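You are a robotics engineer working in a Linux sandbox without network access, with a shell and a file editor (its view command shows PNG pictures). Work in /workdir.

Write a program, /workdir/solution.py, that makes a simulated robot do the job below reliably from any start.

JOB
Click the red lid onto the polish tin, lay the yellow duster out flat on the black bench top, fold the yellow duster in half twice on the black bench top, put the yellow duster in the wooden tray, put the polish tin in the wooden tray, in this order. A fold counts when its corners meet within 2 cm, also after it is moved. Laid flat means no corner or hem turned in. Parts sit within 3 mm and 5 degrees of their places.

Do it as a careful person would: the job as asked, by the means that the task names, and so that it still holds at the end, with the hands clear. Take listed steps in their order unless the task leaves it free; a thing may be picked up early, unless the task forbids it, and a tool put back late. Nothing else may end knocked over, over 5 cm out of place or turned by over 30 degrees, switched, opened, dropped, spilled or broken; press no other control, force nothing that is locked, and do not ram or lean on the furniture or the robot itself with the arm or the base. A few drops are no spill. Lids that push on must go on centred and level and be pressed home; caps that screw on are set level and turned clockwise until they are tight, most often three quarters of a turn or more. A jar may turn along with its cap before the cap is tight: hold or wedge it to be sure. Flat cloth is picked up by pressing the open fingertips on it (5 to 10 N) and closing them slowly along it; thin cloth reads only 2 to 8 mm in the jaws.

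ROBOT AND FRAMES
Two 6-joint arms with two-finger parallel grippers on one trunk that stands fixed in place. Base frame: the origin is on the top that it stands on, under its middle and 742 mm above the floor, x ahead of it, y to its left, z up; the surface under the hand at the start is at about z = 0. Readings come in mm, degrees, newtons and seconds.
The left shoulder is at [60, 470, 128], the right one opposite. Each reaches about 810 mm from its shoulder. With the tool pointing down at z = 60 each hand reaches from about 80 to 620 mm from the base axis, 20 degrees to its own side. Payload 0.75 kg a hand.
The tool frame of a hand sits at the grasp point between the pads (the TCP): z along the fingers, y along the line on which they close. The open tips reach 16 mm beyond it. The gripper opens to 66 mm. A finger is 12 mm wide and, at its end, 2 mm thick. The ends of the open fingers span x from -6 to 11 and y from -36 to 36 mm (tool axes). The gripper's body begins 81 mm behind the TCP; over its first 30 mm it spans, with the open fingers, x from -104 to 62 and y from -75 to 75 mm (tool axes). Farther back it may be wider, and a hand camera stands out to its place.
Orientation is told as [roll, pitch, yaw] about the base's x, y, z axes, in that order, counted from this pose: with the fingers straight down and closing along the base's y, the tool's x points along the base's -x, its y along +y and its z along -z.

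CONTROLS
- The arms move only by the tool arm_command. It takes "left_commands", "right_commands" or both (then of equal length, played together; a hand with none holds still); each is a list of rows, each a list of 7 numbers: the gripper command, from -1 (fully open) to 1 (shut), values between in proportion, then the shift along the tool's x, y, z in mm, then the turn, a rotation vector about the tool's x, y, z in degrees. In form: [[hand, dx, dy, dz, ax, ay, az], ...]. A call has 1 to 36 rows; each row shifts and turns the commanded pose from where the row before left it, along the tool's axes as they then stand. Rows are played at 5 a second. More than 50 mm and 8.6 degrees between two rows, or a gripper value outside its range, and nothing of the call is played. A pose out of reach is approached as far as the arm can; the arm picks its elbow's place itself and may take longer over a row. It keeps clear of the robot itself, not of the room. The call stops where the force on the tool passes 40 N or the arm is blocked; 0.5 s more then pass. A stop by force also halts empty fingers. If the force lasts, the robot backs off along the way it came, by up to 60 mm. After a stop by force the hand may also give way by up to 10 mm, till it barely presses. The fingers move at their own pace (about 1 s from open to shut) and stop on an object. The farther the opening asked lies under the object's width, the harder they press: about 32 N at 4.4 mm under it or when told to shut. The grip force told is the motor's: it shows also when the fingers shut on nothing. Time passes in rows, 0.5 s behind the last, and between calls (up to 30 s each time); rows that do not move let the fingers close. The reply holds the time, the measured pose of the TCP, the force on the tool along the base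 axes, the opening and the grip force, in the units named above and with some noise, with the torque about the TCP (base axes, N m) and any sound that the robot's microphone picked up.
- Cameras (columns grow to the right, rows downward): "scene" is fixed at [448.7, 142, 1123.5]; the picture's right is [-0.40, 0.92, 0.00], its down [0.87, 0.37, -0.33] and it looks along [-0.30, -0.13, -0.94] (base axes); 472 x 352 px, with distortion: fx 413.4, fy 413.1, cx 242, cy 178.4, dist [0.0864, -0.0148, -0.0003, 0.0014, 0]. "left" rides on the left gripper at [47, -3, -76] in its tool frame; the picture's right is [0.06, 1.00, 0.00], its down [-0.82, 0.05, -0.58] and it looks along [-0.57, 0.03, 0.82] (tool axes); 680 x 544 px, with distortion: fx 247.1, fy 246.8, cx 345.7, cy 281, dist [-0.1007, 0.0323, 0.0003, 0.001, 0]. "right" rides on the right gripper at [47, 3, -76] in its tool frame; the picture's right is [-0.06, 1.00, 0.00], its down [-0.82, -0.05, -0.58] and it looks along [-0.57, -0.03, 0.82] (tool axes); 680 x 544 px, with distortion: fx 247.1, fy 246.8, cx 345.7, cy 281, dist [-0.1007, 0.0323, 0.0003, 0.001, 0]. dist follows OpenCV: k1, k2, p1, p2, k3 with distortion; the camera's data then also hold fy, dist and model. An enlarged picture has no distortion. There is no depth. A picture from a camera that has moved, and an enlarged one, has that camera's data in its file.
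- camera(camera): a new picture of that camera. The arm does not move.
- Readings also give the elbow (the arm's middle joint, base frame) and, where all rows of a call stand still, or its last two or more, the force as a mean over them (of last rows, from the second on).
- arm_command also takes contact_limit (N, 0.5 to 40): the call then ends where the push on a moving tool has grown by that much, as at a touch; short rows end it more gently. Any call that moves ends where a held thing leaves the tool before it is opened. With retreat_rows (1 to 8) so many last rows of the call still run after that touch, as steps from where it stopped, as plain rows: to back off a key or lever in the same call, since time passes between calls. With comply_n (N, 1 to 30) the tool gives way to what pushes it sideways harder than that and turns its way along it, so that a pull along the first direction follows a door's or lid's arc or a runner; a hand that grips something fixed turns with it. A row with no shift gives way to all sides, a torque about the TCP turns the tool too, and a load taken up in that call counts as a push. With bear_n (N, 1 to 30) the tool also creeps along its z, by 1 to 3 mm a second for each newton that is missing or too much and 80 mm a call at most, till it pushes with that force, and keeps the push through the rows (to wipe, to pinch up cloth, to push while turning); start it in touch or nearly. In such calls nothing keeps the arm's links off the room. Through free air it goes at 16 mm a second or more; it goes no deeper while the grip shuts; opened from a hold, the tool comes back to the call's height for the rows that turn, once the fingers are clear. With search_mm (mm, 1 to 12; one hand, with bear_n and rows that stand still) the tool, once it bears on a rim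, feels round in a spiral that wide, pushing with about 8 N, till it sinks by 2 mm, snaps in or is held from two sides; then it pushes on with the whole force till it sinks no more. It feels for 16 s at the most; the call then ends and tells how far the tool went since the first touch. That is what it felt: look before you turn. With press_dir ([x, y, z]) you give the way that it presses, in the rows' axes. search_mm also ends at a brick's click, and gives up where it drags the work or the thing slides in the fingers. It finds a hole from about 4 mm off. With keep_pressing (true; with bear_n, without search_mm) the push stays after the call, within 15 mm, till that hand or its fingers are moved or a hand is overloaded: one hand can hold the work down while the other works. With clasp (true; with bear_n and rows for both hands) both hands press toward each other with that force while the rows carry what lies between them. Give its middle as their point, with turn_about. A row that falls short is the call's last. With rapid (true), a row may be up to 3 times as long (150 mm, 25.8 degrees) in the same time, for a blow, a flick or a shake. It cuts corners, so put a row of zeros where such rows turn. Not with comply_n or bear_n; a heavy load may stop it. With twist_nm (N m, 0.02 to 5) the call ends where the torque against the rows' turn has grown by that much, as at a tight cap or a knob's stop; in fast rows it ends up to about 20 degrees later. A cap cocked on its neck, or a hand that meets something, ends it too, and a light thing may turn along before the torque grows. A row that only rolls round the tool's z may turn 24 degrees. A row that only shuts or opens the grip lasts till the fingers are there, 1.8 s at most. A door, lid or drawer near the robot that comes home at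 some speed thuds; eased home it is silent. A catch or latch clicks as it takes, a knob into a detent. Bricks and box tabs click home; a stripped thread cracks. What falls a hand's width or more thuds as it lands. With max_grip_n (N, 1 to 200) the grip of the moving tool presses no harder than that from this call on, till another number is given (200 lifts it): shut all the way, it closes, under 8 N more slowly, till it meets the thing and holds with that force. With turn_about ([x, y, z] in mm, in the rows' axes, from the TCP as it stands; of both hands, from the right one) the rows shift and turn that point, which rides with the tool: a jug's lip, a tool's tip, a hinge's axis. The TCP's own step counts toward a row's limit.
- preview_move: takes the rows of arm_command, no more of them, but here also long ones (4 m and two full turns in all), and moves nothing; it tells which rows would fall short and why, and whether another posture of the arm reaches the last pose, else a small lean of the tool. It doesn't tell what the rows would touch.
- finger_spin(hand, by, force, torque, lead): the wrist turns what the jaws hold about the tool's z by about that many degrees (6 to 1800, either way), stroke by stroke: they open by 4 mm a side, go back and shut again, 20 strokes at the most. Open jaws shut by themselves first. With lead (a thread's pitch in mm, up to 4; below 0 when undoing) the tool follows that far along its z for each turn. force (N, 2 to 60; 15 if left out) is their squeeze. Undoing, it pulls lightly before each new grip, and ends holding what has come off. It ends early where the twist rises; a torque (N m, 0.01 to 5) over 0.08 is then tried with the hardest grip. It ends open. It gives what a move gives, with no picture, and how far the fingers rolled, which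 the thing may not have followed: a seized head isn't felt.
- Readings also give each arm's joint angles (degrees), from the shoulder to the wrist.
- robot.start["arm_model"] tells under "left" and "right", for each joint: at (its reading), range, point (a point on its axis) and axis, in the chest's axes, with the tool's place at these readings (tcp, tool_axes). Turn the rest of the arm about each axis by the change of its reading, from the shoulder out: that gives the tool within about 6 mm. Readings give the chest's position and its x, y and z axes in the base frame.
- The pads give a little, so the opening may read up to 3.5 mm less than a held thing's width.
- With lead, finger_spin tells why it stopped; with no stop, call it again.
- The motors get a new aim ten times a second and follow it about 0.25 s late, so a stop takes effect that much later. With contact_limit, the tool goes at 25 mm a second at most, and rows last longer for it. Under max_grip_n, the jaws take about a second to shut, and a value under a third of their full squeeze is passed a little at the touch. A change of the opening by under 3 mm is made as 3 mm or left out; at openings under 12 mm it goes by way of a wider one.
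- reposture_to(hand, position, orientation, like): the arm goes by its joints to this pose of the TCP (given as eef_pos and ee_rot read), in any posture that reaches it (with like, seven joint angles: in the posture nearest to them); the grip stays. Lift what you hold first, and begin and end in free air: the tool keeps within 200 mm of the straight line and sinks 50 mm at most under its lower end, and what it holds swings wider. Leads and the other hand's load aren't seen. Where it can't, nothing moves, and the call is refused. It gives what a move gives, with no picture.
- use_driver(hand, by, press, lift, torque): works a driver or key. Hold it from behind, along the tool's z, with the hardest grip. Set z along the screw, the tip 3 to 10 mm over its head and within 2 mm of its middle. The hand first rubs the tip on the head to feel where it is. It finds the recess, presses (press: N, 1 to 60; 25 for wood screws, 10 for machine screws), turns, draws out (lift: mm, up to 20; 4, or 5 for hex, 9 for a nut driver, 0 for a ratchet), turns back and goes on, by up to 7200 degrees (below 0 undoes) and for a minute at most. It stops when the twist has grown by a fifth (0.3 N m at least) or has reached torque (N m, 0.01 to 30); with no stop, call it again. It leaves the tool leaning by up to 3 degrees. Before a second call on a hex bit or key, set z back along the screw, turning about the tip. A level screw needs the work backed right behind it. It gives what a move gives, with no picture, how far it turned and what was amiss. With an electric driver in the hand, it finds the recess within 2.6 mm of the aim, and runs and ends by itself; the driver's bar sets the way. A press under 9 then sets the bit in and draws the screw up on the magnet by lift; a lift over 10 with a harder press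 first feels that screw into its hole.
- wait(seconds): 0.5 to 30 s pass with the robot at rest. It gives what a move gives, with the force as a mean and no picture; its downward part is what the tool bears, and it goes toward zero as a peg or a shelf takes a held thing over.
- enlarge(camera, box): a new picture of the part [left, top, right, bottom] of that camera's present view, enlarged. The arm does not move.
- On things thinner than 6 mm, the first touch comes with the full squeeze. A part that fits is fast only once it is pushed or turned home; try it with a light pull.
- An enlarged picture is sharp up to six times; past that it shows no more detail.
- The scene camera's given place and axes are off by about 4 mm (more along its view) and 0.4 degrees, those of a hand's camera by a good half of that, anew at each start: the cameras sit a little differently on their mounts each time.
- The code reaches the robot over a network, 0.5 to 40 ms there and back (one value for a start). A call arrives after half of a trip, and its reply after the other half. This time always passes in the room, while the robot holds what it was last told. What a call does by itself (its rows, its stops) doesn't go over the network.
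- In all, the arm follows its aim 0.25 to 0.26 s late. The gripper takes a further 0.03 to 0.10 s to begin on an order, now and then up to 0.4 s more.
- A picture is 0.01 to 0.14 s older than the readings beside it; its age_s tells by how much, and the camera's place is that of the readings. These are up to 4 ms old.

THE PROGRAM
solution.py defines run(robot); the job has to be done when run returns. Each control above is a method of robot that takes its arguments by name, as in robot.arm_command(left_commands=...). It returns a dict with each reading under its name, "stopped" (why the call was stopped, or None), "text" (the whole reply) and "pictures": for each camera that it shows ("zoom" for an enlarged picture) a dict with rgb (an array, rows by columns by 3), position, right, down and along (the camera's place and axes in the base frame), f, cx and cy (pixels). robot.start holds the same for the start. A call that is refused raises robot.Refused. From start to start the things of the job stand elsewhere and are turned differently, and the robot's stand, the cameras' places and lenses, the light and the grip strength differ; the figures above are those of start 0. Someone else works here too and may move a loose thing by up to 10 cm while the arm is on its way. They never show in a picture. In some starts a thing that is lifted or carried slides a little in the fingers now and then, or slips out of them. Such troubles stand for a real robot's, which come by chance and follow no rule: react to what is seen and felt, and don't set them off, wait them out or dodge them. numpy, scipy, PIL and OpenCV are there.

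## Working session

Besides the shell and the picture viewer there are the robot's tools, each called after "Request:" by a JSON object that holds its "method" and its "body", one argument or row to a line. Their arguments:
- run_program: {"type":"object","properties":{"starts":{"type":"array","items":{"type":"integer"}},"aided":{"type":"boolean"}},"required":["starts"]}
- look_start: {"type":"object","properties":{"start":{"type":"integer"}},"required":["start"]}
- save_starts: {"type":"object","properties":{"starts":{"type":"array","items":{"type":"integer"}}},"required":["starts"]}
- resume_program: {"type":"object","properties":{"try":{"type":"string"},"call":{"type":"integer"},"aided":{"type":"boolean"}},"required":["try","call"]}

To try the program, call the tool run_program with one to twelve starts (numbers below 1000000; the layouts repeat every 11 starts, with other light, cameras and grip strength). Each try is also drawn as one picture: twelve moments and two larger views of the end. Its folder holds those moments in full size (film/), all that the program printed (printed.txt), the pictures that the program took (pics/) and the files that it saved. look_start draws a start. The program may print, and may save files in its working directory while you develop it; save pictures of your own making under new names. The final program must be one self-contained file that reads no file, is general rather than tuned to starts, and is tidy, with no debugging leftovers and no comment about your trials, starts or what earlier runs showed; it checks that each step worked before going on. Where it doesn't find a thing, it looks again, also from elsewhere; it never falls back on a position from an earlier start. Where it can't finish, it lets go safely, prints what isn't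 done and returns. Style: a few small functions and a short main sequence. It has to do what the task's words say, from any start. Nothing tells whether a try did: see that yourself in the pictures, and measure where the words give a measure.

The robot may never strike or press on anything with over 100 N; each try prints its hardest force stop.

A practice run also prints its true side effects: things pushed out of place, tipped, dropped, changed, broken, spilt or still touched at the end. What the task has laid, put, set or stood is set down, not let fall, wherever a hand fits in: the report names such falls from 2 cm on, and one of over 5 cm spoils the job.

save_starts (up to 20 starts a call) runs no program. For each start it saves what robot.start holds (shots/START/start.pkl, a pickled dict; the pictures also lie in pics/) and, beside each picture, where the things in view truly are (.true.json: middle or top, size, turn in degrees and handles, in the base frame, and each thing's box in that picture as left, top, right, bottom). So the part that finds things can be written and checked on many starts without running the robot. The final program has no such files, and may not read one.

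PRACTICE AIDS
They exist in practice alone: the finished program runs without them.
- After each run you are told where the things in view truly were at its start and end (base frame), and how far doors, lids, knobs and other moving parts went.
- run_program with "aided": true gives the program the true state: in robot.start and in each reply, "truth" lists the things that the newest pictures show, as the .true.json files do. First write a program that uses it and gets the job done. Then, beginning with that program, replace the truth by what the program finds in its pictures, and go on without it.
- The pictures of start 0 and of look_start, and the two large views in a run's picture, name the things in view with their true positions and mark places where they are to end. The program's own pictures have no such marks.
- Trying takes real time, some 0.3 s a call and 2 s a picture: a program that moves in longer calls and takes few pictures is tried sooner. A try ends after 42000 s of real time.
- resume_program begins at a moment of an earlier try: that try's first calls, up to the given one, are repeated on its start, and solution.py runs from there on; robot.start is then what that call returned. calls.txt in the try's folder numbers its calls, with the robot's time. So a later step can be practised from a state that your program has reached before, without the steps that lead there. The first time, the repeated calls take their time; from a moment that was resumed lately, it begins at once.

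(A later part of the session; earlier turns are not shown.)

```bash
cd /workdir; python3 dev/o41.py fold_again 054 | cut -c1-170 | head -130
```

```text
100 > fold_again t=452 . 0
   before   D=312 mean [ 238. -171.    3.] x [ 158. -152.  146. -152.] y [ 10. -13.  21. -18.] z [1. 1. 3. 7.] 
   rocked   D=309 mean [ 244. -172.    3.] x [ 156. -150.  144. -150.] y [ 14. -18.  26. -22.] z [1. 1. 3. 7.] w=[45.5, 44.7]
   slid     D=276 mean [ 243. -169.    3.] x [ 141. -134.  126. -134.] y [  9. -12.  21. -17.] z [1. 1. 3. 7.] w=[6.3, 4.2]
   lifted   D=274 mean [ 229. -166.    3.] x [ 141. -133.  126. -133.] y [  2.  -6.  15. -11.] z [1. 1. 3. 7.] w=[3.8, 3.9]
   hang     D= 28 mean [ 522. -144.   25.] x [ 12.  -6.   8. -14.] y [-7.  2.  8. -4.] z [-2. -7. 11. -3.] w=[3.8, 3.9]
   down     D= 20 mean [ 330. -132.    3.] x [ 4.  6. -8. -1.] y [-7.  2.  9. -3.] z [3. 2. 6. 2.] w=[3.8, 4.1]
   after    D= 21 mean [ 328. -128.    4.] x [ 4.  6. -8. -2.] y [-8.  2. 10. -4.] z [3. 3. 6. 2.] 
100 > fold_again t=880 . 0
   before   D=313 mean [ 242. -197.    1.] x [ 156.  154. -156. -154.] y [ 6.  4. -7. -4.] z [1. 1. 1. 1.] 
   rocked   D=309 mean [ 245. -196.    1.] x [ 154.  153. -155. -153.] y [ 7.  5. -7. -5.] z [1. 1. 1. 1.] w=[45.6, 45.4]
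   slid     D=278 mean [ 245. -196.    1.] x [ 139.  137. -139. -137.] y [ 4.  2. -4. -2.] z [1. 1. 1. 1.] w=[3.6, 4.2]
   lifted   D=277 mean [ 233. -195.    1.] x [ 138.  136. -139. -136.] y [ 1. -1. -2.  1.] z [1. 1. 1. 1.] w=[3.5, 4.1]
   hang     D= 26 mean [ 529. -146.   25.] x [ 12.  12. -11. -13.] y [ 1. -1. -2.  3.] z [-1.  2.  1. -3.] w=[3.5, 4.1]
   down     D= 11 mean [ 334. -150.    8.] x [ 2.  0. -4.  2.] y [ 2.  0. -6.  2.] z [8. 9. 7. 6.] w=[3.6, 4.1]
   after    D= 10 mean [ 335. -143.    9.] x [ 2.  0. -4.  1.] y [ 2.  1. -6.  3.] z [10. 10.  7.  8.] 
103 > fold_again t=350 . 0
   before   D=315 mean [ 243. -173.    2.] x [ 158. -157.  154. -156.] y [ 4. -9. 12. -8.] z [1. 1. 1. 6.] 
   rocked   D=314 mean [ 247. -174.    2.] x [ 157. -156.  153. -153.] y [  8. -14.  16. -12.] z [1. 1. 1. 6.] w=[45.6, 45.9]
   slid     D=268 mean [ 254. -176.    2.] x [ 133. -133.  130. -130.] y [ 14. -19.  20. -15.] z [2. 1. 1. 6.] w=[3.1, 3.6]
   lifted   D=271 mean [ 241. -171.    3.] x [ 131. -134.  135. -131.] y [ 10. -16.  18. -13.] z [4. 1. 1. 6.] w=[2.8, 3.4]
   hang     D= 30 mean [ 517. -140.   25.] x [  9.  -5.  10. -13.] y [  6. -10.  11.  -6.] z [ 1. -1. -5.  4.] w=[2.8, 3.4]
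   down     D= 30 mean [ 328. -145.    4.] x [ 3. -2.  7. -9.] y [  9. -11.  14. -11.] z [8. 5. 3. 1.] w=[3.1, 3.4]
   after    D= 30 mean [ 325. -135.    4.] x [ 3. -1.  6. -8.] y [  9. -12.  14. -12.] z [8. 5. 3. 1.] 
105 > fold_again t=299 . 0
   before   D=318 mean [ 242. -175.    3.] x [-159. -155.  154.  159.] y [-4. -8. 10.  2.] z [1. 1. 2. 7.] 
   rocked   D=317 mean [ 244. -174.    3.] x [-158. -154.  153.  159.] y [-5. -8. 11.  3.] z [1. 2. 2. 7.] w=[45.5, 45.5]
   slid     D=270 mean [ 250. -177.    3.] x [-135. -132.  132.  135.] y [-8. -9. 11.  5.] z [1. 2. 3. 7.] w=[4.0, 3.3]
   lifted   D=260 mean [ 245. -180.    4.] x [-130. -127.  128.  130.] y [-3. -4.  6.  0.] z [1. 2. 5. 8.] w=[2.0, 3.0]
   hang     D= 35 mean [ 520. -150.   26.] x [-16. -16.  14.  18.] y [-2. -0.  6. -4.] z [-6.  3. -2.  4.] w=[1.7, 3.0]
   down     D= 15 mean [ 329. -152.    6.] x [ 3. -8.  4.  1.] y [ 1. -2.  6. -5.] z [ 3.  3.  8. 10.] w=[1.7, 3.0]
   after    D= 15 mean [ 330. -151.    6.] x [ 3. -8.  3.  1.] y [ 1. -3.  6. -5.] z [ 3.  3.  8. 11.] 
105 > fold_again t=941 . 0
   before   D=311 mean [ 242. -172.    6.] x [ 156. -155. -154.  153.] y [  8.  -5. -11.   7.] z [ 1.  1. 10. 13.] 
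   rocked   D=309 mean [ 244. -172.    6.] x [ 154. -154. -152.  152.] y [ 12.  -8. -13.  10.] z [ 1.  1. 10. 13.] w=[45.5, 45.9]
   slid     D=275 mean [ 246. -172.    6.] x [ 138. -136. -135.  133.] y [ 10.  -8. -12.  10.] z [ 1.  1. 10. 13.] w=[6.9, 6.6]
   lifted   D=274 mean [ 235. -171.    6.] x [ 138. -136. -134.  133.] y [  9.  -7. -12.   9.] z [ 1.  1. 10. 13.] w=[2.6, 5.0]
   hang     D= 36 mean [ 520. -153.   28.] x [  6.  -4. -18.  16.] y [-1.  4. -6.  2.] z [-2. -4.  2.  4.] w=[2.6, 5.0]
   down     D= 22 mean [ 336. -140.    8.] x [ 2.  2. -4. -0.] y [ 0.  2. -8.  6.] z [ 8.  7.  1. 18.] w=[2.6, 5.0]
   after    D= 22 mean [ 337. -140.    8.] x [ 1.  3. -3. -0.] y [ 0.  2. -8.  6.] z [ 8.  7.  1. 18.] 
107 > fold_again t=574 . 0
   before   D=311 mean [ 236. -173.    2.] x [ 159. -152. -152.  146.] y [  4. -13.  -7.  15.] z [1. 2. 2. 2.] 
   rocked   D=309 mean [ 242. -171.    2.] x [ 157. -151. -151.  144.] y [  9. -17. -12.  19.] z [1. 2. 2. 2.] w=[45.6, 45.9]
   slid     D=272 mean [ 244. -174.    2.] x [ 138. -131. -134.  126.] y [  6. -15.  -9.  17.] z [1. 1. 2. 2.] w=[4.4, 4.4]
   putback  D=291 mean [ 233. -170.    2.] x [ 148. -139. -143.  135.] y [  7. -15.  -9.  18.] z [1. 1. 2. 2.] w=[45.9, 45.9]
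   after    D=291 mean [ 233. -168.    2.] x [ 147. -139. -143.  135.] y [  8. -17. -10.  19.] z [1. 1. 2. 2.] 
107 > fold_again t=605 . 4
   before   D=291 mean [ 233. -168.    2.] x [-139.  147. -143.  135.] y [-17.   8. -10.  19.] z [1. 1. 2. 2.] 
   rocked   D=293 mean [ 237. -166.    2.] x [-138.  148. -144.  135.] y [-18.  10. -12.  20.] z [1. 1. 3. 2.] w=[49.6, 50.0]
   slid     D=258 mean [ 236. -164.    2.] x [-118.  130. -128.  116.] y [-12.   3.  -3.  13.] z [1. 1. 5. 3.] w=[3.1, 2.7]
   putback  D=289 mean [ 226. -168.    2.] x [-132.  144. -144.  132.] y [-12.   1.  -3.  13.] z [1. 1. 5. 3.] w=[50.0, 49.6]
   after    D=287 mean [ 224. -167.    2.] x [-132.  144. -144.  132.] y [-12.   3.  -4.  14.] z [1. 1. 5. 3.] 
107 > fold_again t=635 . 8
   before   D=287 mean [ 224. -167.    2.] x [-132.  144.  132. -144.] y [-12.   3.  14.  -4.] z [1. 1. 3. 5.] 
   rocked   D=281 mean [ 232. -164.    2.] x [-128.  140.  128. -140.] y [-10.  -0.  10.  -0.] z [1. 1. 3. 5.] w=[53.7, 53.4]
   slid     D=249 mean [ 239. -162.    3.] x [-110.  125.  109. -124.] y [-14.   4.  12.  -2.] z [1. 4. 3. 4.] w=[9.5, 9.5]
   lifted   D=254 mean [ 230. -164.    3.] x [-113.  128.  110. -126.] y [-12.   4.  10.  -2.] z [1. 4. 3. 5.] w=[8.5, 8.8]
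   hang     D= 74 mean [ 512. -124.   29.] x [-24.  29.  16. -22.] y [ -4. -16. -16.  36.] z [ 12. -15.  12. -10.] w=[8.8, 8.5]
   down     D= 71 mean [ 332. -122.    2.] x [-26.  19.  -2.  10.] y [ -2. -22. -22.  48.] z [1. 4. 3. 1.] w=[8.8, 8.8]
   after    D= 72 mean [ 319. -122.    2.] x [-25.  14.  -6.  18.] y [  2. -25. -22.  46.] z [1. 4. 3. 1.] 
110 > fold_again t=748 . 0
   before   D=317 mean [ 241. -165.    3.] x [ 160.  140. -142. -157.] y [ -2.  18.  -1. -16.] z [1. 1. 4. 5.] 
   rocked   D=315 mean [ 245. -164.    2.] x [ 158.  138. -141. -156.] y [  2.  21.  -4. -19.] z [1. 1. 4. 4.] w=[45.9, 45.8]
   slid     D=274 mean [ 247. -164.    3.] x [ 137.  122. -122. -136.] y [  0.  24.  -4. -20.] z [1. 1. 4. 5.] w=[4.3, 2.6]
   putback  D=289 mean [ 238. -167.    3.] x [ 143.  136. -132. -146.] y [-10.  19.   4. -12.] z [1. 1. 5. 5.] w=[45.6, 45.6]
   after    D=289 mean [ 238. -167.    3.] x [ 143.  136. -132. -146.] y [-10.  19.   4. -12.] z [1. 1. 5. 5.] 
110 > fold_again t=783 . 4
   before   D=289 mean [ 238. -167.    3.] x [ 143.  136. -146. -132.] y [-10.  19. -12.   4.] z [1. 1. 5. 5.] 
   rocked   D=289 mean [ 242. -165.    3.] x [ 143.  135. -146. -133.] y [ -9.  20. -14.   2.] z [1. 1. 5. 4.] w=[50.1, 49.7]
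   slid     D=245 mean [ 242. -166.    3.] x [ 120.  114. -124. -110.] y [-12.  17. -10.   6.] z [1. 1. 5. 4.] w=[6.2, 4.0]
   lifted   D=243 mean [ 231. -169.    2.] x [ 119.  116. -124. -110.] y [-13.  17.  -9.   6.] z [1. 1. 4. 4.] w=[3.0, 3.9]
   hang     D= 38 mean [ 518. -148.   38.] x [ 8. -0. -2. -6.] y [-13.  22. -10.   0.] z [ -0. -11.   1.  11.] w=[3.0, 3.9]
   down     D= 39 mean [ 320. -152.    4.] x [  4.  18.  -2. -20.] y [-12.  15.  -9.   5.] z [8. 1. 4. 3.] w=[3.2, 4.0]
   after    D= 39 mean [ 320. -150.    4.] x [  3.  19.  -3. -19.] y [-11.  14.  -8.   6.] z [8. 1. 4. 3.] 
117 > fold_again t=437 . 0
   before   D=312 mean [ 238. -171.    3.] x [ 154. -144.  146. -158.] y [ -2.  15.  -2. -10.] z [1. 1. 3. 8.] 
   rocked   D=309 mean [ 242. -171.    3.] x [ 154. -142.  144. -156.] y [ -1.  13.   0. -12.] z [1. 1. 3. 8.] w=[46.1, 46.1]
   slid     D=275 mean [ 249. -170.    4.] x [ 136. -127.  128. -138.] y [  2.  10.   4. -16.] z [2. 1. 3. 8.] w=[3.4, 6.6]
   lifted   D=270 mean [ 237. -172.    3.] x [ 134. -123.  125. -136.] y [ -2.  14.  -1. -10.] z [2. 1. 3. 7.] w=[3.4, 3.1]
   hang     D= 30 mean [ 517. -149.   24.] x [  5.   1.  12. -17.] y [-6. 14. -4. -5.] z [-7.  6.  4. -2.] w=[3.4, 3.1]
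   down     D= 26 mean [ 331. -146.    6.] x [11. -7.  1. -4.] y [-3. 15. -2. -9.] z [7. 5. 8. 2.] w=[3.6, 3.1]
   after    D= 26 mean [ 326. -146.    6.] x [10. -8.  2. -4.] y [ -4.  16.  -2. -10.] z [8. 5. 9. 2.] 
200 > fold_again t=723 . 0
   before   D=313 mean [ 246. -171.    2.] x [ 154. -160.  148. -142.] y [  2. -10.   7.   1.] z [1. 1. 1. 6.] 
   rocked   D=308 mean [ 250. -172.    2.] x [ 150. -156.  146. -140.] y [  6. -14.  10.  -2.] z [1. 1. 1. 6.] w=[46.0, 45.5]
   slid     D=279 mean [ 252. -174.    2.] x [ 136. -142.  131. -125.] y [  6. -16.  10.  -0.] z [1. 1. 1. 6.] w=[17.2, 17.5]
   lifted   D=274 mean [ 250. -172.    2.] x [ 134. -140.  129. -122.] y [  2. -11.   6.   3.] z [1. 1. 1. 6.] w=[2.5, 3.2]
   hang     D= 30 mean [ 520. -143.   33.] x [ 8. -8.  9. -9.] y [-8. -2. -5. 14.] z [-1. -8. -3. 11.] w=[2.5, 3.2]
   down     D= 32 mean [ 327. -135.    4.] x [  7.   8.   3. -18.] y [-9.  1. -4. 11.] z [5. 5. 6. 2.] w=[2.5, 3.2]
   after    D= 32 mean [ 319. -141.    5.] x [  7.   8.   3. -17.] y [-9.  1. -4. 12.] z [6. 6. 6. 2.] 
203 > fold_again t=1054 . 0
   before   D=316 mean [ 244. -170.    3.] x [ 144.  152. -134. -164.] y [-1. -5. 13. -8.] z [1. 3. 3. 5.] 
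   rocked   D=313 mean [ 250. -169.    2.] x [ 143.  152. -133. -161.] y [  4.  -0.  10. -13.] z [1. 2. 2. 3.] w=[46.0, 46.0]
   slid     D=265 mean [ 254. -173.    2.] x [ 122.  127. -110. -138.] y [  1.  -5.  14. -10.] z [1. 2. 2. 3.] w=[2.1, 3.4]
   lifted   D=257 mean [ 245. -178.    2.] x [ 124.  114. -105. -133.] y [  0. -15.  19.  -4.] z [1. 2. 2. 2.] w=[1.9, 3.1]
   hang     D= 44 mean [ 512. -150.   35.] x [ 4.  4. -2. -6.] y [  1. -18.  23.  -5.] z [-12.   2.  17.  -8.] w=[1.9, 3.1]
   down     D= 50 mean [ 312. -150.    1.] x [ 16.   3. -25.   6.] y [  1. -19.  23.  -4.] z [1. 1. 2. 1.] w=[1.9, 3.1]
   after    D= 49 mean [ 312. -150.    2.] x [ 16.   3. -25.   6.] y [  1. -18.  22.  -4.] z [1. 1. 3. 1.] 
208 > fold_again t=359 . 0
   before   D=319 mean [ 236. -179.    4.] x [ 153.  159. -160. -152.] y [10.  5. -7. -7.] z [ 1.  2.  3. 10.] 
   rocked   D=315 mean [ 239. -178.    4.] x [ 151.  157. -157. -150.] y [ 14.   8. -10. -10.] z [ 1.  2.  3. 10.] w=[45.8, 45.8]
   slid     D=283 mean [ 240. -170.    4.] x [ 140.  134. -142. -132.] y [ 18.   6. -13. -12.] z [ 1.  2.  3. 10.] w=[3.2, 7.0]
   lifted   D=276 mean [ 232. -174.    4.] x [ 136.  133. -139. -129.] y [14.  4. -9. -8.] z [1. 2. 3. 9.] w=[1.7, 3.5]
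   hang     D= 26 mean [ 515. -155.   27.] x [  6.   9.   1. -16.] y [ 7. -1. -9.  2.] z [ 5. -4. -2.  1.] w=[1.7, 3.5]
   down     D= 21 mean [ 321. -153.    2.] x [-3. 12. -2. -8.] y [ 8.  2. -6. -3.] z [4. 2. 3. 1.] w=[1.7, 3.5]
   after    D= 21 mean [ 320. -153.    3.] x [-2. 12. -1. -8.] y [ 8.  2. -6. -3.] z [4. 3. 3. 1.] 
208 > fold_again t=630 . 0
   before   D=317 mean [ 234. -178.    2.] x [-157.  160.  151. -153.] y [-2.  4.  6. -8.] z [1. 1. 1. 4.] 
   rocked   D=316 mean [ 237. -177.    2.] x [-157.  159.  150. -153.] y [-3.  6.  7. -9.] z [1. 1. 1. 4.] w=[45.8, 45.5]
   slid     D=279 mean [ 240. -177.    2.] x [-140.  140.  134. -134.] y [ -7.   9.  10. -12.] z [1. 1. 1. 4.] w=[3.5, 2.3]
   putback  D=300 mean [ 236. -174.    2.] x [-151.  149.  148. -146.] y [-0.  1.  5. -5.] z [1. 2. 1. 4.] w=[46.1, 45.8]
   after    D=299 mean [ 236. -174.    2.] x [-150.  148.  148. -146.] y [ 1. -0.  4. -4.] z [1. 2. 1. 4.] 
208 > fold_again t=665 . 4
   before   D=299 mean [ 236. -174.    2.] x [-150.  148.  148. -146.] y [ 1.  4. -0. -4.] z [1. 1. 2. 4.] 
   rocked   D=302 mean [ 237. -175.    2.] x [-152.  149.  150. -147.] y [ 2.  3. -1. -3.] z [1. 1. 2. 4.] w=[49.9, 49.9]
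   slid     D=268 mean [ 235. -170.    2.] x [-136.  131.  132. -127.] y [ 2.  2. -2. -4.] z [1. 1. 2. 3.] w=[3.2, 11.0]
   lifted   D=259 mean [ 219. -171.    2.] x [-127.  132.  113. -119.] y [ 12.  -2. -17.   6.] z [1. 1. 1. 3.] w=[2.9, 2.9]
   hang     D= 60 mean [ 501. -126.   18.] x [ 2.  1.  1. -3.] y [ 21.  -3. -18.   1.] z [-24.  10.  21.  -6.] w=[2.9, 2.9]
   down     D= 60 mean [ 331. -133.    2.] x [ 23.  -8. -24.   8.] y [ 19.  -0. -19.   1.] z [1. 3. 1. 1.] w=[3.2, 2.9]
   after    D= 60 mean [ 331. -132.    2.] x [ 23.  -8. -24.   8.] y [ 18.  -0. -18.   0.] z [1. 3. 1. 1.] 
210 > fold_again t=327 . 0
   before   D=314 mean [ 238. -170.    2.] x [ 154. -155. -156.  158.] y [ 6. -1. -8.  3.] z [1. 1. 2. 3.] 
   rocked   D=312 mean [ 243. -170.    2.] x [ 152. -155. -154.  157.] y [ 10.  -4. -12.   6.] z [1. 1. 2. 2.] w=[45.5, 46.0]
   slid     D=267 mean [ 248. -171.    2.] x [ 132. -132. -132.  134.] y [  8.  -3. -11.   6.] z [1. 1. 2. 3.] w=[3.2, 6.5]
   lifted   D=274 mean [ 233. -169.    2.] x [ 135. -136. -137.  137.] y [ 4.  0. -7.  2.] z [1. 1. 2. 3.] w=[3.0, 3.5]
   hang     D= 20 mean [ 512. -145.   19.] x [  8.  -8. -10.  10.] y [ 2.  4. -4. -3.] z [ 0. -2. -2.  3.] w=[3.0, 3.5]
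   down     D=  7 mean [ 336. -146.    4.] x [ 0. -1. -1.  2.] y [ 1.  4. -3. -1.] z [4. 3. 1. 6.] w=[3.2, 3.5]
   after    D=  7 mean [ 336. -143.    3.] x [ 0. -1. -2.  2.] y [ 1.  4. -3. -1.] z [4. 2. 1. 5.] 
212 > fold_again t=265 . 0
   before   D=321 mean [ 233. -196.    1.] x [ 161.  150. -160. -150.] y [ 10.  11.  -4. -18.] z [1. 1. 1. 1.] 
```

```bash
cd /workdir; python3 dev/o41.py scoop 054 | cut -c1-170 | head -150
```

```text
100 > scoop t=490 26 9
   before   D= 21 mean [ 328. -128.    4.] x [-2.  4.  6. -8.] y [-4. -8.  2. 10.] z [2. 3. 3. 6.] 
   rocked   D= 21 mean [ 330. -124.    4.] x [-2.  4.  6. -9.] y [-4. -7.  1.  9.] z [2. 3. 3. 6.] w=[51.9, 52.1]
   slid     D= 21 mean [ 326. -123.    3.] x [-2.  4.  6. -8.] y [-3. -7.  2.  9.] z [2. 3. 2. 6.] w=[24.8, 24.2]
   higher   D= 22 mean [ 328. -120.    4.] x [ -1.   5.   6. -11.] y [-4. -6.  1.  9.] z [2. 4. 3. 6.] w=[4.5, 4.3]
   higher   D= 22 mean [ 328. -123.    4.] x [ -1.   5.   6. -10.] y [-4. -7.  1.  9.] z [2. 4. 3. 6.] w=[4.5, 4.3]
   lifted   D= 22 mean [ 324. -126.    4.] x [ -1.   5.   7. -10.] y [-4. -6.  1. 10.] z [2. 4. 3. 6.] w=[4.3, 4.2]
   hang     D= 32 mean [306. 167.  44.] x [-9. 11. -8.  7.] y [-4. -4. -1.  9.] z [-10.  -2.  -4.  16.] w=[4.3, 4.1]
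   down     D= 26 mean [259. 160.   8.] x [ -1.   5. -12.   7.] y [ 1. -7. 12. -5.] z [ 8.  7. 10.  8.] w=[4.3, 4.1]
   after    D= 25 mean [251. 153.   8.] x [ -1.   5. -11.   6.] y [ 1. -7. 12. -5.] z [ 8.  7. 11.  8.] 
100 > scoop t=913 20 16
   before   D= 10 mean [ 335. -143.    9.] x [-4.  1.  0.  2.] y [-6.  3.  1.  2.] z [ 7.  8. 10. 10.] 
   rocked   D= 11 mean [ 336. -140.    9.] x [-4.  2.  0.  2.] y [-6.  3.  1.  2.] z [ 7.  8. 10. 10.] w=[52.4, 51.9]
   slid     D= 10 mean [ 335. -138.    8.] x [-4.  2. -1.  3.] y [-5.  3.  1.  2.] z [ 6.  7. 10.  9.] w=[19.9, 20.2]
   higher   D= 10 mean [ 338. -139.    9.] x [-2.  3. -4.  4.] y [-5.  3. -1.  2.] z [ 7.  9.  9. 12.] w=[4.1, 4.1]
   higher   D= 18 mean [ 341. -138.   10.] x [  1.   5. -10.   5.] y [-4.  5. -3.  3.] z [ 7. 10.  6. 15.] w=[4.1, 4.1]
   lifted   D= 19 mean [ 335. -135.    9.] x [  1.   5. -10.   5.] y [-5.  5. -3.  3.] z [ 6. 10.  5. 15.] w=[3.8, 4.1]
   hang     D= 35 mean [322. 164.  42.] x [-8. -4. -4. 16.] y [  5.   4. -11.   3.] z [-10.  -6.  20.  -4.] w=[3.8, 3.9]
   down     D= 31 mean [261. 162.  12.] x [ 2. -4. -9. 12.] y [  0.  16. -14.  -2.] z [11. 10.  7. 18.] w=[4.3, 4.1]
   after    D= 30 mean [258. 159.  12.] x [ 2. -4. -9. 12.] y [  0.  15. -14.  -1.] z [12. 10.  7. 20.] 
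103 > scoop t=382 26 9
   before   D= 30 mean [ 325. -135.    4.] x [-8.  6. -1.  3.] y [-12.  14. -12.   9.] z [1. 3. 5. 8.] 
   rocked   D= 30 mean [ 326. -135.    4.] x [-8.  6. -1.  3.] y [-12.  15. -11.   9.] z [1. 3. 6. 8.] w=[51.8, 51.8]
   slid     D= 30 mean [ 325. -130.    4.] x [-7.  5. -0.  3.] y [-12.  14. -12.  10.] z [1. 3. 5. 7.] w=[25.5, 25.2]
   higher   D= 34 mean [ 327. -122.    5.] x [-6.  4.  1.  1.] y [-15.  17. -13.  12.] z [1. 4. 6. 8.] w=[3.4, 4.8]
   lifted   D= 33 mean [ 319. -128.    4.] x [-5.  3.  2. -1.] y [-15.  17. -13.  11.] z [1. 4. 6. 7.] w=[3.4, 4.5]
   hang     D= 42 mean [378. 112.  42.] x [-10.   6.  -2.   6.] y [-10.  19. -22.  12.] z [-6.  0. -2.  6.] w=[3.4, 3.9]
   down     D= 42 mean [318. 104.  10.] x [-4.  7. -4.  2.] y [-10.  20. -21.  12.] z [ 7. 10. 10. 12.] w=[3.4, 3.9]
   after    D= 43 mean [314. 102.  10.] x [-4.  6. -4.  2.] y [-11.  20. -22.  12.] z [ 7. 10. 12. 13.] 
105 > scoop t=332 16 9
   before   D= 15 mean [ 330. -151.    6.] x [ 3. -8.  3.  1.] y [ 1. -3.  6. -5.] z [ 3.  3.  8. 11.] 
   rocked   D= 15 mean [ 332. -151.    6.] x [ 3. -8.  3.  2.] y [ 1. -3.  6. -3.] z [ 3.  3.  8. 11.] w=[51.8, 51.8]
   slid     D= 29 mean [ 328. -149.    6.] x [  8.  -2.   8. -14.] y [  3.  -2.   8. -10.] z [ 3.  3.  8. 11.] w=[13.9, 13.9]
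   higher   D= 29 mean [ 326. -153.    6.] x [  8.  -0.   8. -14.] y [  3.   0.   7. -11.] z [ 3.  3.  8. 11.] w=[8.6, 4.6]
   higher   D= 29 mean [ 326. -154.    6.] x [  8.  -1.   7. -15.] y [  4.  -0.   8. -10.] z [ 3.  3.  8. 11.] w=[8.6, 4.6]
   lifted   D= 30 mean [ 318. -156.    6.] x [  8.  -0.   8. -16.] y [  4.   0.   8. -12.] z [ 3.  3.  8. 12.] w=[8.6, 4.6]
   hang     D= 46 mean [296. 114.  55.] x [-4. -2.  8. -2.] y [  2.   6.   8. -16.] z [-11. -14.  -2.  26.] w=[8.6, 4.6]
   down     D= 32 mean [199. 123.  11.] x [  6.   9.   4. -19.] y [  0.   3.   9. -12.] z [10.  9. 14. 12.] w=[8.6, 4.3]
   after    D= 32 mean [198. 123.  12.] x [  6.   9.   5. -19.] y [  0.   3.   8. -12.] z [10.  9. 14. 14.] 
105 > scoop t=978 26 9
   before   D= 22 mean [ 337. -140.    8.] x [-3.  3.  1. -0.] y [-8.  2.  0.  6.] z [ 1.  7.  8. 18.] 
   rocked   D= 21 mean [ 338. -139.    8.] x [-3.  3.  2. -1.] y [-8.  2.  0.  5.] z [ 1.  7.  8. 18.] w=[51.8, 52.1]
   slid     D= 22 mean [ 335. -136.    8.] x [-4.  3.  1. -1.] y [-8.  2.  0.  5.] z [ 1.  7.  7. 18.] w=[26.1, 24.8]
   higher   D= 21 mean [ 340. -128.    9.] x [  1.   6.   4. -10.] y [-7.  5.  3. -0.] z [ 1.  9. 10. 17.] w=[4.0, 9.2]
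   higher   D= 21 mean [ 345. -123.    9.] x [  1.   5.   4. -11.] y [-7.  4.  3. -1.] z [ 1.  9. 10. 17.] w=[4.0, 9.2]
   putback  D= 20 mean [ 338. -122.    9.] x [  1.   6.   4. -10.] y [-7.  5.  3. -2.] z [ 1.  9. 10. 17.] w=[52.1, 51.5]
   after    D= 20 mean [ 338. -122.    9.] x [  1.   6.   4. -10.] y [-7.  5.  3. -2.] z [ 1.  9. 10. 17.] 
105 > scoop t=1017 20 16
   before   D= 20 mean [ 338. -122.    9.] x [  1.   6.   4. -10.] y [-7.  5.  3. -2.] z [ 1.  9. 10. 17.] 
   rocked   D= 20 mean [ 338. -121.    9.] x [  0.   6.   4. -10.] y [-7.  5.  3. -1.] z [ 1.  9. 10. 17.] w=[52.1, 51.5]
   slid     D= 20 mean [ 340. -119.    9.] x [  0.   6.   4. -10.] y [-7.  5.  3. -1.] z [ 1.  9.  9. 17.] w=[20.1, 18.2]
   higher   D= 23 mean [ 331. -131.    9.] x [  2.   7.   6. -14.] y [-7.  5.  3. -2.] z [ 1. 10. 10. 16.] w=[4.0, 4.0]
   lifted   D= 23 mean [ 327. -129.    9.] x [  1.   7.   5. -13.] y [-6.  5.  3. -3.] z [ 1.  9. 10. 16.] w=[3.0, 4.0]
   hang     D= 60 mean [298. 111.  58.] x [-12.  -3.   3.  13.] y [ 7.  3. -4. -6.] z [-26.  -6.   4.  28.] w=[3.0, 4.0]
   down     D= 34 mean [204. 121.  14.] x [ 13.   4.   0. -18.] y [ 5.  0. -5. -1.] z [ 7. 15. 14. 20.] w=[3.3, 4.0]
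   after    D= 35 mean [204. 120.  14.] x [ 14.   4.  -0. -17.] y [ 6.  0. -4. -2.] z [ 7. 15. 14. 21.] 
110 > scoop t=820 20 16
   before   D= 39 mean [ 320. -150.    4.] x [ 19. -19.  -3.   3.] y [ 14.   6.  -8. -11.] z [1. 3. 4. 8.] 
   rocked   D= 39 mean [ 321. -147.    4.] x [ 19. -19.  -3.   3.] y [ 13.   6.  -8. -12.] z [1. 3. 5. 8.] w=[52.5, 52.0]
   slid     D= 40 mean [ 321. -138.    4.] x [ 19. -20.  -3.   3.] y [ 14.   6.  -8. -12.] z [1. 3. 4. 7.] w=[21.1, 19.0]
   higher   D= 36 mean [ 318. -156.    4.] x [ 18. -17.  -2.   0.] y [ 14.   8.  -8. -14.] z [1. 3. 3. 7.] w=[3.9, 9.4]
   higher   D= 36 mean [ 319. -156.    4.] x [ 18. -17.  -2.   0.] y [ 14.   7.  -8. -14.] z [1. 3. 4. 7.] w=[3.9, 9.4]
   putback  D= 34 mean [ 310. -160.    4.] x [ 18. -16.  -2.  -2.] y [ 12.   8.  -8. -14.] z [1. 3. 4. 8.] w=[52.3, 51.7]
   after    D= 34 mean [ 310. -160.    4.] x [ 18. -16.  -2.  -2.] y [ 12.   8.  -8. -14.] z [1. 3. 4. 8.] 
110 > scoop t=853 16 9
   before   D= 34 mean [ 310. -160.    4.] x [ 18. -16.  -2.  -2.] y [ 12.   8.  -8. -14.] z [1. 3. 4. 8.] 
   rocked   D= 35 mean [ 309. -160.    4.] x [ 19. -16.  -1.  -1.] y [ 12.   8.  -8. -14.] z [1. 3. 4. 7.] w=[52.3, 51.5]
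   slid     D= 35 mean [ 309. -160.    4.] x [ 19. -16.  -1.  -1.] y [ 12.   8.  -8. -14.] z [1. 3. 4. 7.] w=[52.3, 51.6]
   higher   D= 37 mean [ 295. -154.    4.] x [ 20. -14.   1.  -6.] y [ 11.   9.  -7. -14.] z [1. 3. 3. 7.] w=[3.6, 3.9]
   higher   D= 39 mean [ 288. -162.    3.] x [ 20. -12.  -0.  -8.] y [ 12.  10.  -7. -14.] z [1. 3. 2. 6.] w=[3.6, 3.9]
   lifted   D= 38 mean [ 280. -163.    4.] x [ 20. -12.  -0.  -8.] y [ 11.  11.  -7. -14.] z [1. 3. 4. 8.] w=[3.6, 3.6]
   hang     D= 47 mean [ 232. -124.   57.] x [  8. -10. -10.  11.] y [ 26.   2. -16. -12.] z [-10.   3.   0.   6.] w=[3.6, 3.6]
   down     D= 45 mean [316.  79.  36.] x [  8. -10.  -4.   6.] y [ 26.   1. -17. -11.] z [26. 39. 36. 43.] w=[3.6, 3.8]
   after    D= 81 mean [322. 117.  28.] x [ 22. -51.   8.  21.] y [  6.   6.  -0. -11.] z [23.  7. 41. 39.] 
117 > scoop t=469 16 9
   before   D= 26 mean [ 326. -146.    6.] x [-4. -8. 10.  2.] y [-10.  16.  -4.  -2.] z [2. 5. 8. 9.] 
   rocked   D= 26 mean [ 326. -146.    6.] x [-4. -8. 10.  2.] y [-10.  16.  -4.  -2.] z [2. 5. 8. 9.] w=[52.0, 52.0]
   slid     D= 26 mean [ 322. -148.    6.] x [-4. -7. 11. -1.] y [-10.  16.  -4.  -2.] z [1. 5. 9. 9.] w=[16.0, 52.0]
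   rocked2  D= 26 mean [ 323. -147.    6.] x [-4. -7. 11. -1.] y [-9. 15. -3. -2.] z [1. 5. 8. 9.] w=[16.0, 51.9]
   slid2    D= 26 mean [ 326. -141.    6.] x [-3. -8. 11. -1.] y [-9. 15. -3. -2.] z [2. 5. 7. 9.] w=[16.0, 15.6]
   higher   D= 26 mean [ 328. -145.    4.] x [-1. -7. 10. -2.] y [-9. 15. -4. -3.] z [2. 4. 5. 7.] w=[3.7, 4.8]
   lifted   D= 26 mean [ 322. -151.    4.] x [-1. -6.  9. -3.] y [-8. 16. -5. -4.] z [1. 4. 6. 7.] w=[3.6, 4.4]
   hang     D= 31 mean [366. 153.  58.] x [-11.   7.  -2.   5.] y [ -3.  18. -11.  -5.] z [-10.  -3.   2.  10.] w=[3.6, 4.4]
   down     D= 24 mean [294. 157.  13.] x [-2.  8. -2. -5.] y [-3. 13. -9. -1.] z [ 7. 17. 13. 14.] w=[3.7, 4.4]
   after    D= 24 mean [288. 153.  12.] x [-2.  8. -2. -5.] y [-3. 13. -8. -1.] z [ 7. 17. 12. 14.] 
200 > scoop t=756 20 16
   before   D= 32 mean [ 319. -141.    5.] x [-17.   7.   8.   3.] y [12. -9.  1. -4.] z [2. 6. 6. 6.] 
   rocked   D= 31 mean [ 319. -140.    4.] x [-17.   7.   8.   3.] y [12. -8.  0. -4.] z [2. 5. 5. 5.] w=[52.2, 52.0]
   slid     D= 29 mean [ 323. -134.    5.] x [-17.   7.   8.   3.] y [10. -6. -1. -2.] z [2. 6. 5. 6.] w=[20.2, 20.5]
   higher   D= 28 mean [ 318. -138.    5.] x [-12.  -8.  12.   8.] y [ 12. -13.   1.  -1.] z [3. 1. 8. 8.] w=[3.8, 4.5]
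   higher   D= 27 mean [ 316. -141.    6.] x [-12.  -8.  12.   8.] y [ 12. -12.   1.  -0.] z [3. 1. 9. 9.] w=[3.8, 4.5]
   lifted   D= 27 mean [ 311. -137.    6.] x [-12.  -8.  12.   9.] y [ 12. -13.   1.   0.] z [3. 1. 9. 9.] w=[3.2, 4.5]
   hang     D= 49 mean [354. 123.  55.] x [-7.  1. -6. 12.] y [ 16. -23.   7.  -1.] z [  4.  20. -18.  -6.] w=[3.0, 4.5]
   down     D= 42 mean [298. 139.  16.] x [ -9. -18.  13.  13.] y [ 13. -19.   1.   4.] z [ 9.  7. 23. 23.] w=[3.2, 4.5]
   after    D= 36 mean [290. 130.  14.] x [-10. -13.  11.  11.] y [ 14. -20.   2.   4.] z [ 9.  7. 20. 21.] 
203 > scoop t=1087 20 16
   before   D= 49 mean [ 312. -150.    2.] x [  3.  16.   6. -25.] y [-18.   1.  -4.  22.] z [1. 1. 1. 3.] 
   rocked   D= 49 mean [ 312. -149.    2.] x [  4.  16.   6. -26.] y [-17.  -0.  -4.  22.] z [1. 1. 1. 3.] w=[51.9, 52.1]
   slid     D= 50 mean [ 312. -142.    2.] x [  6.  16.   6. -28.] y [-16.   2.  -4.  20.] z [1. 1. 1. 3.] w=[19.5, 52.1]
   rocked2  D= 50 mean [ 312. -142.    2.] x [  6.  16.   6. -28.] y [-16.   2.  -4.  20.] z [1. 1. 1. 3.] w=[19.5, 52.1]
   slid2    D= 50 mean [ 312. -143.    1.] x [  6.  16.   5. -28.] y [-17.   1.  -4.  20.] z [1. 1. 1. 2.] w=[19.5, 19.1]
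   higher   D= 48 mean [ 310. -137.    1.] x [  6.  16.   4. -28.] y [-15.   2.  -6.  19.] z [1. 1. 1. 2.] w=[4.2, 4.0]
   lifted   D= 47 mean [ 305. -138.    2.] x [  6.  16.   4. -27.] y [-15.   3.  -6.  19.] z [1. 1. 1. 3.] w=[4.2, 4.0]
   hang     D= 44 mean [312. 174.  71.] x [ 9.  4. -5. -9.] y [-19.   7.  -8.  21.] z [10. -8. -5.  3.] w=[4.2, 3.8]
   down     D= 45 mean [241. 168.  12.] x [  6.  18.   1. -26.] y [-16.  12. -10.  14.] z [13.  9. 12. 16.] w=[4.0, 3.8]
   after    D= 45 mean [236. 165.  11.] x [  6.  18.   1. -26.] y [-16.  12.  -9.  14.] z [12.  7. 10. 16.] 
208 > scoop t=396 26 9
   before   D= 21 mean [ 320. -153.    3.] x [-8. 12. -1. -2.] y [-3.  2. -6.  8.] z [1. 3. 3. 4.] 
   rocked   D= 23 mean [ 322. -151.    3.] x [-9. 13. -2. -2.] y [-4.  4. -8.  7.] z [1. 3. 3. 4.] w=[51.6, 51.9]
   slid     D= 24 mean [ 320. -150.    3.] x [-9. 13. -2. -2.] y [-4.  4. -8.  8.] z [1. 3. 3. 4.] w=[24.6, 26.1]
   higher   D= 23 mean [ 315. -152.    3.] x [-9. 12. -2. -2.] y [-4.  4. -8.  8.] z [1. 3. 3. 4.] w=[4.1, 4.1]
   higher   D= 20 mean [ 309. -159.    3.] x [-8. 11. -3. -1.] y [-3.  3. -7.  8.] z [1. 4. 3. 4.] w=[4.1, 4.1]
   lifted   D= 21 mean [ 301. -162.    3.] x [-8. 12. -3. -0.] y [-3.  3. -7.  8.] z [1. 5. 3. 4.] w=[4.1, 4.1]
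   hang     D= 25 mean [302. 153.  55.] x [-14.  10.  -6.  10.] y [ 1. -1. -7.  8.] z [-3.  0.  1.  2.] w=[4.1, 4.1]
   down     D= 19 mean [248. 159.   9.] x [-8. 10. -6.  4.] y [ 1. -0. -8.  8.] z [ 7. 11.  9.  9.] w=[4.1, 4.1]
   after    D= 19 mean [242. 154.   9.] x [-8.  9. -6.  4.] y [ 1. -0. -8.  8.] z [ 7. 12.  9.  9.] 
210 > scoop t=363 16 9
   before   D=  7 mean [ 336. -143.    3.] x [-2. -1.  0.  2.] y [-3.  4.  1. -1.] z [1. 2. 4. 5.] 
   rocked   D=  7 mean [ 338. -142.    3.] x [-2. -1.  0.  2.] y [-3.  4.  1. -1.] z [1. 2. 4. 5.] w=[52.0, 52.2]
   slid     D=  7 mean [ 334. -140.    3.] x [-1. -0.  1.  1.] y [-4.  3.  1.  0.] z [1. 2. 4. 6.] w=[14.8, 14.2]
   higher   D=  7 mean [ 341. -136.    3.] x [-0.  1.  2. -2.] y [-4.  3.  1. -1.] z [1. 2. 4. 6.] w=[3.8, 8.8]
   higher   D=  7 mean [ 342. -136.    3.] x [-0.  0.  2. -2.] y [-4.  3.  1. -1.] z [1. 2. 4. 6.] w=[3.8, 8.8]
   putback  D=  6 mean [ 335. -137.    3.] x [ 0.  1.  1. -2.] y [-3.  3.  1. -1.] z [1. 2. 4. 6.] w=[51.8, 51.8]
   after    D=  6 mean [ 335. -137.    3.] x [ 0.  1.  1. -2.] y [-3.  3.  1. -1.] z [1. 2. 4. 6.] 
210 > scoop t=394 26 9
   before   D=  6 mean [ 335. -137.    3.] x [ 0.  1.  1. -2.] y [-3.  3.  1. -1.] z [1. 2. 4. 6.] 
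   rocked   D=  6 mean [ 335. -137.    3.] x [ 0.  1.  1. -2.] y [-3.  3.  1. -1.] z [1. 2. 4. 6.] w=[51.8, 52.0]
   slid     D=  6 mean [ 332. -135.    3.] x [-0.  1.  2. -2.] y [-3.  3.  2. -1.] z [1. 2. 4. 6.] w=[26.0, 24.5]
   higher   D= 17 mean [ 333. -134.    4.] x [  3.   4.   5. -11.] y [-4.  4.  2. -2.] z [1. 3. 5. 6.] w=[3.8, 9.2]
   higher   D= 17 mean [ 336. -133.    4.] x [  3.   4.   5. -11.] y [-3.  4.  3. -3.] z [1. 3. 5. 6.] w=[3.8, 9.2]
   putback  D= 17 mean [ 331. -134.    4.] x [  3.   4.   5. -11.] y [-3.  3.  3. -2.] z [1. 3. 5. 6.] w=[52.2, 52.2]
   after    D= 17 mean [ 331. -134.    4.] x [  3.   4.   5. -11.] y [-3.  3.  3. -2.] z [1. 3. 5. 6.] 
210 > scoop t=424 20 16
   before   D= 17 mean [ 331. -134.    4.] x [  3.   4.   5. -11.] y [-3.  3.  3. -2.] z [1. 3. 5. 6.] 
   rocked   D= 18 mean [ 332. -133.    4.] x [  2.   4.   5. -12.] y [-4.  3.  3. -2.] z [1. 3. 5. 6.] w=[52.2, 52.0]
   slid     D= 17 mean [ 331. -136.    4.] x [  3.   4.   5. -11.] y [-4.  2.  2. -2.] z [1. 3. 5. 6.] w=[20.5, 19.5]
   higher   D= 30 mean [ 330. -132.    4.] x [  0.   2.   6. -10.] y [-15.  -8.  14.   9.] z [2. 6. 4. 5.] w=[3.0, 7.8]
   higher   D= 30 mean [ 331. -132.    4.] x [ 1.  3.  6. -9.] y [-15.  -8.  14.   9.] z [1. 6. 4. 5.] w=[3.0, 7.8]
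   putback  D= 30 mean [ 327. -134.    4.] x [ 1.  2.  7. -9.] y [-15.  -8.  14.   9.] z [1. 6. 4. 5.] w=[51.8, 51.5]
   after    D= 30 mean [ 327. -134.    4.] x [ 1.  2.  7. -9.] y [-15.  -8.  14.   9.] z [1. 6. 4. 5.] 
212 > scoop t=330 20 16
   before   D= 31 mean [ 324. -147.    1.] x [ -2.  -2.  14. -10.] y [-6.  1. 12. -7.] z [1. 1. 1. 1.] 
   rocked   D= 31 mean [ 324. -146.    1.] x [ -2.  -2.  14. -10.] y [-6.  1. 12. -7.] z [1. 1. 1. 1.] w=[52.5, 51.8]
   slid     D= 32 mean [ 321. -146.    1.] x [ -2.  -3.  15. -11.] y [-6.  1. 12. -6.] z [1. 1. 1. 1.] w=[20.2, 19.8]
   higher   D= 35 mean [ 320. -146.    1.] x [-10.   0.  16.  -8.] y [-10.   2.  14.  -6.] z [2. 1. 1. 1.] w=[3.5, 9.0]
   higher   D= 35 mean [ 326. -142.    1.] x [-10.   0.  16.  -7.] y [-10.   2.  14.  -6.] z [2. 1. 1. 1.] w=[3.5, 9.0]
   putback  D= 36 mean [ 321. -141.    1.] x [-10.  -0.  17.  -6.] y [-10.   2.  14.  -6.] z [2. 1. 1. 1.] w=[52.2, 51.8]
   after    D= 36 mean [ 321. -141.    1.] x [-10.  -0.  17.  -6.] y [-10.   2.  14.  -6.] z [2. 1. 1. 1.] 
212 > scoop t=362 16 9
   before   D= 36 mean [ 321. -141.    1.] x [ -0.  17.  -6. -10.] y [  2.  14.  -6. -10.] z [1. 1. 1. 2.] 
```

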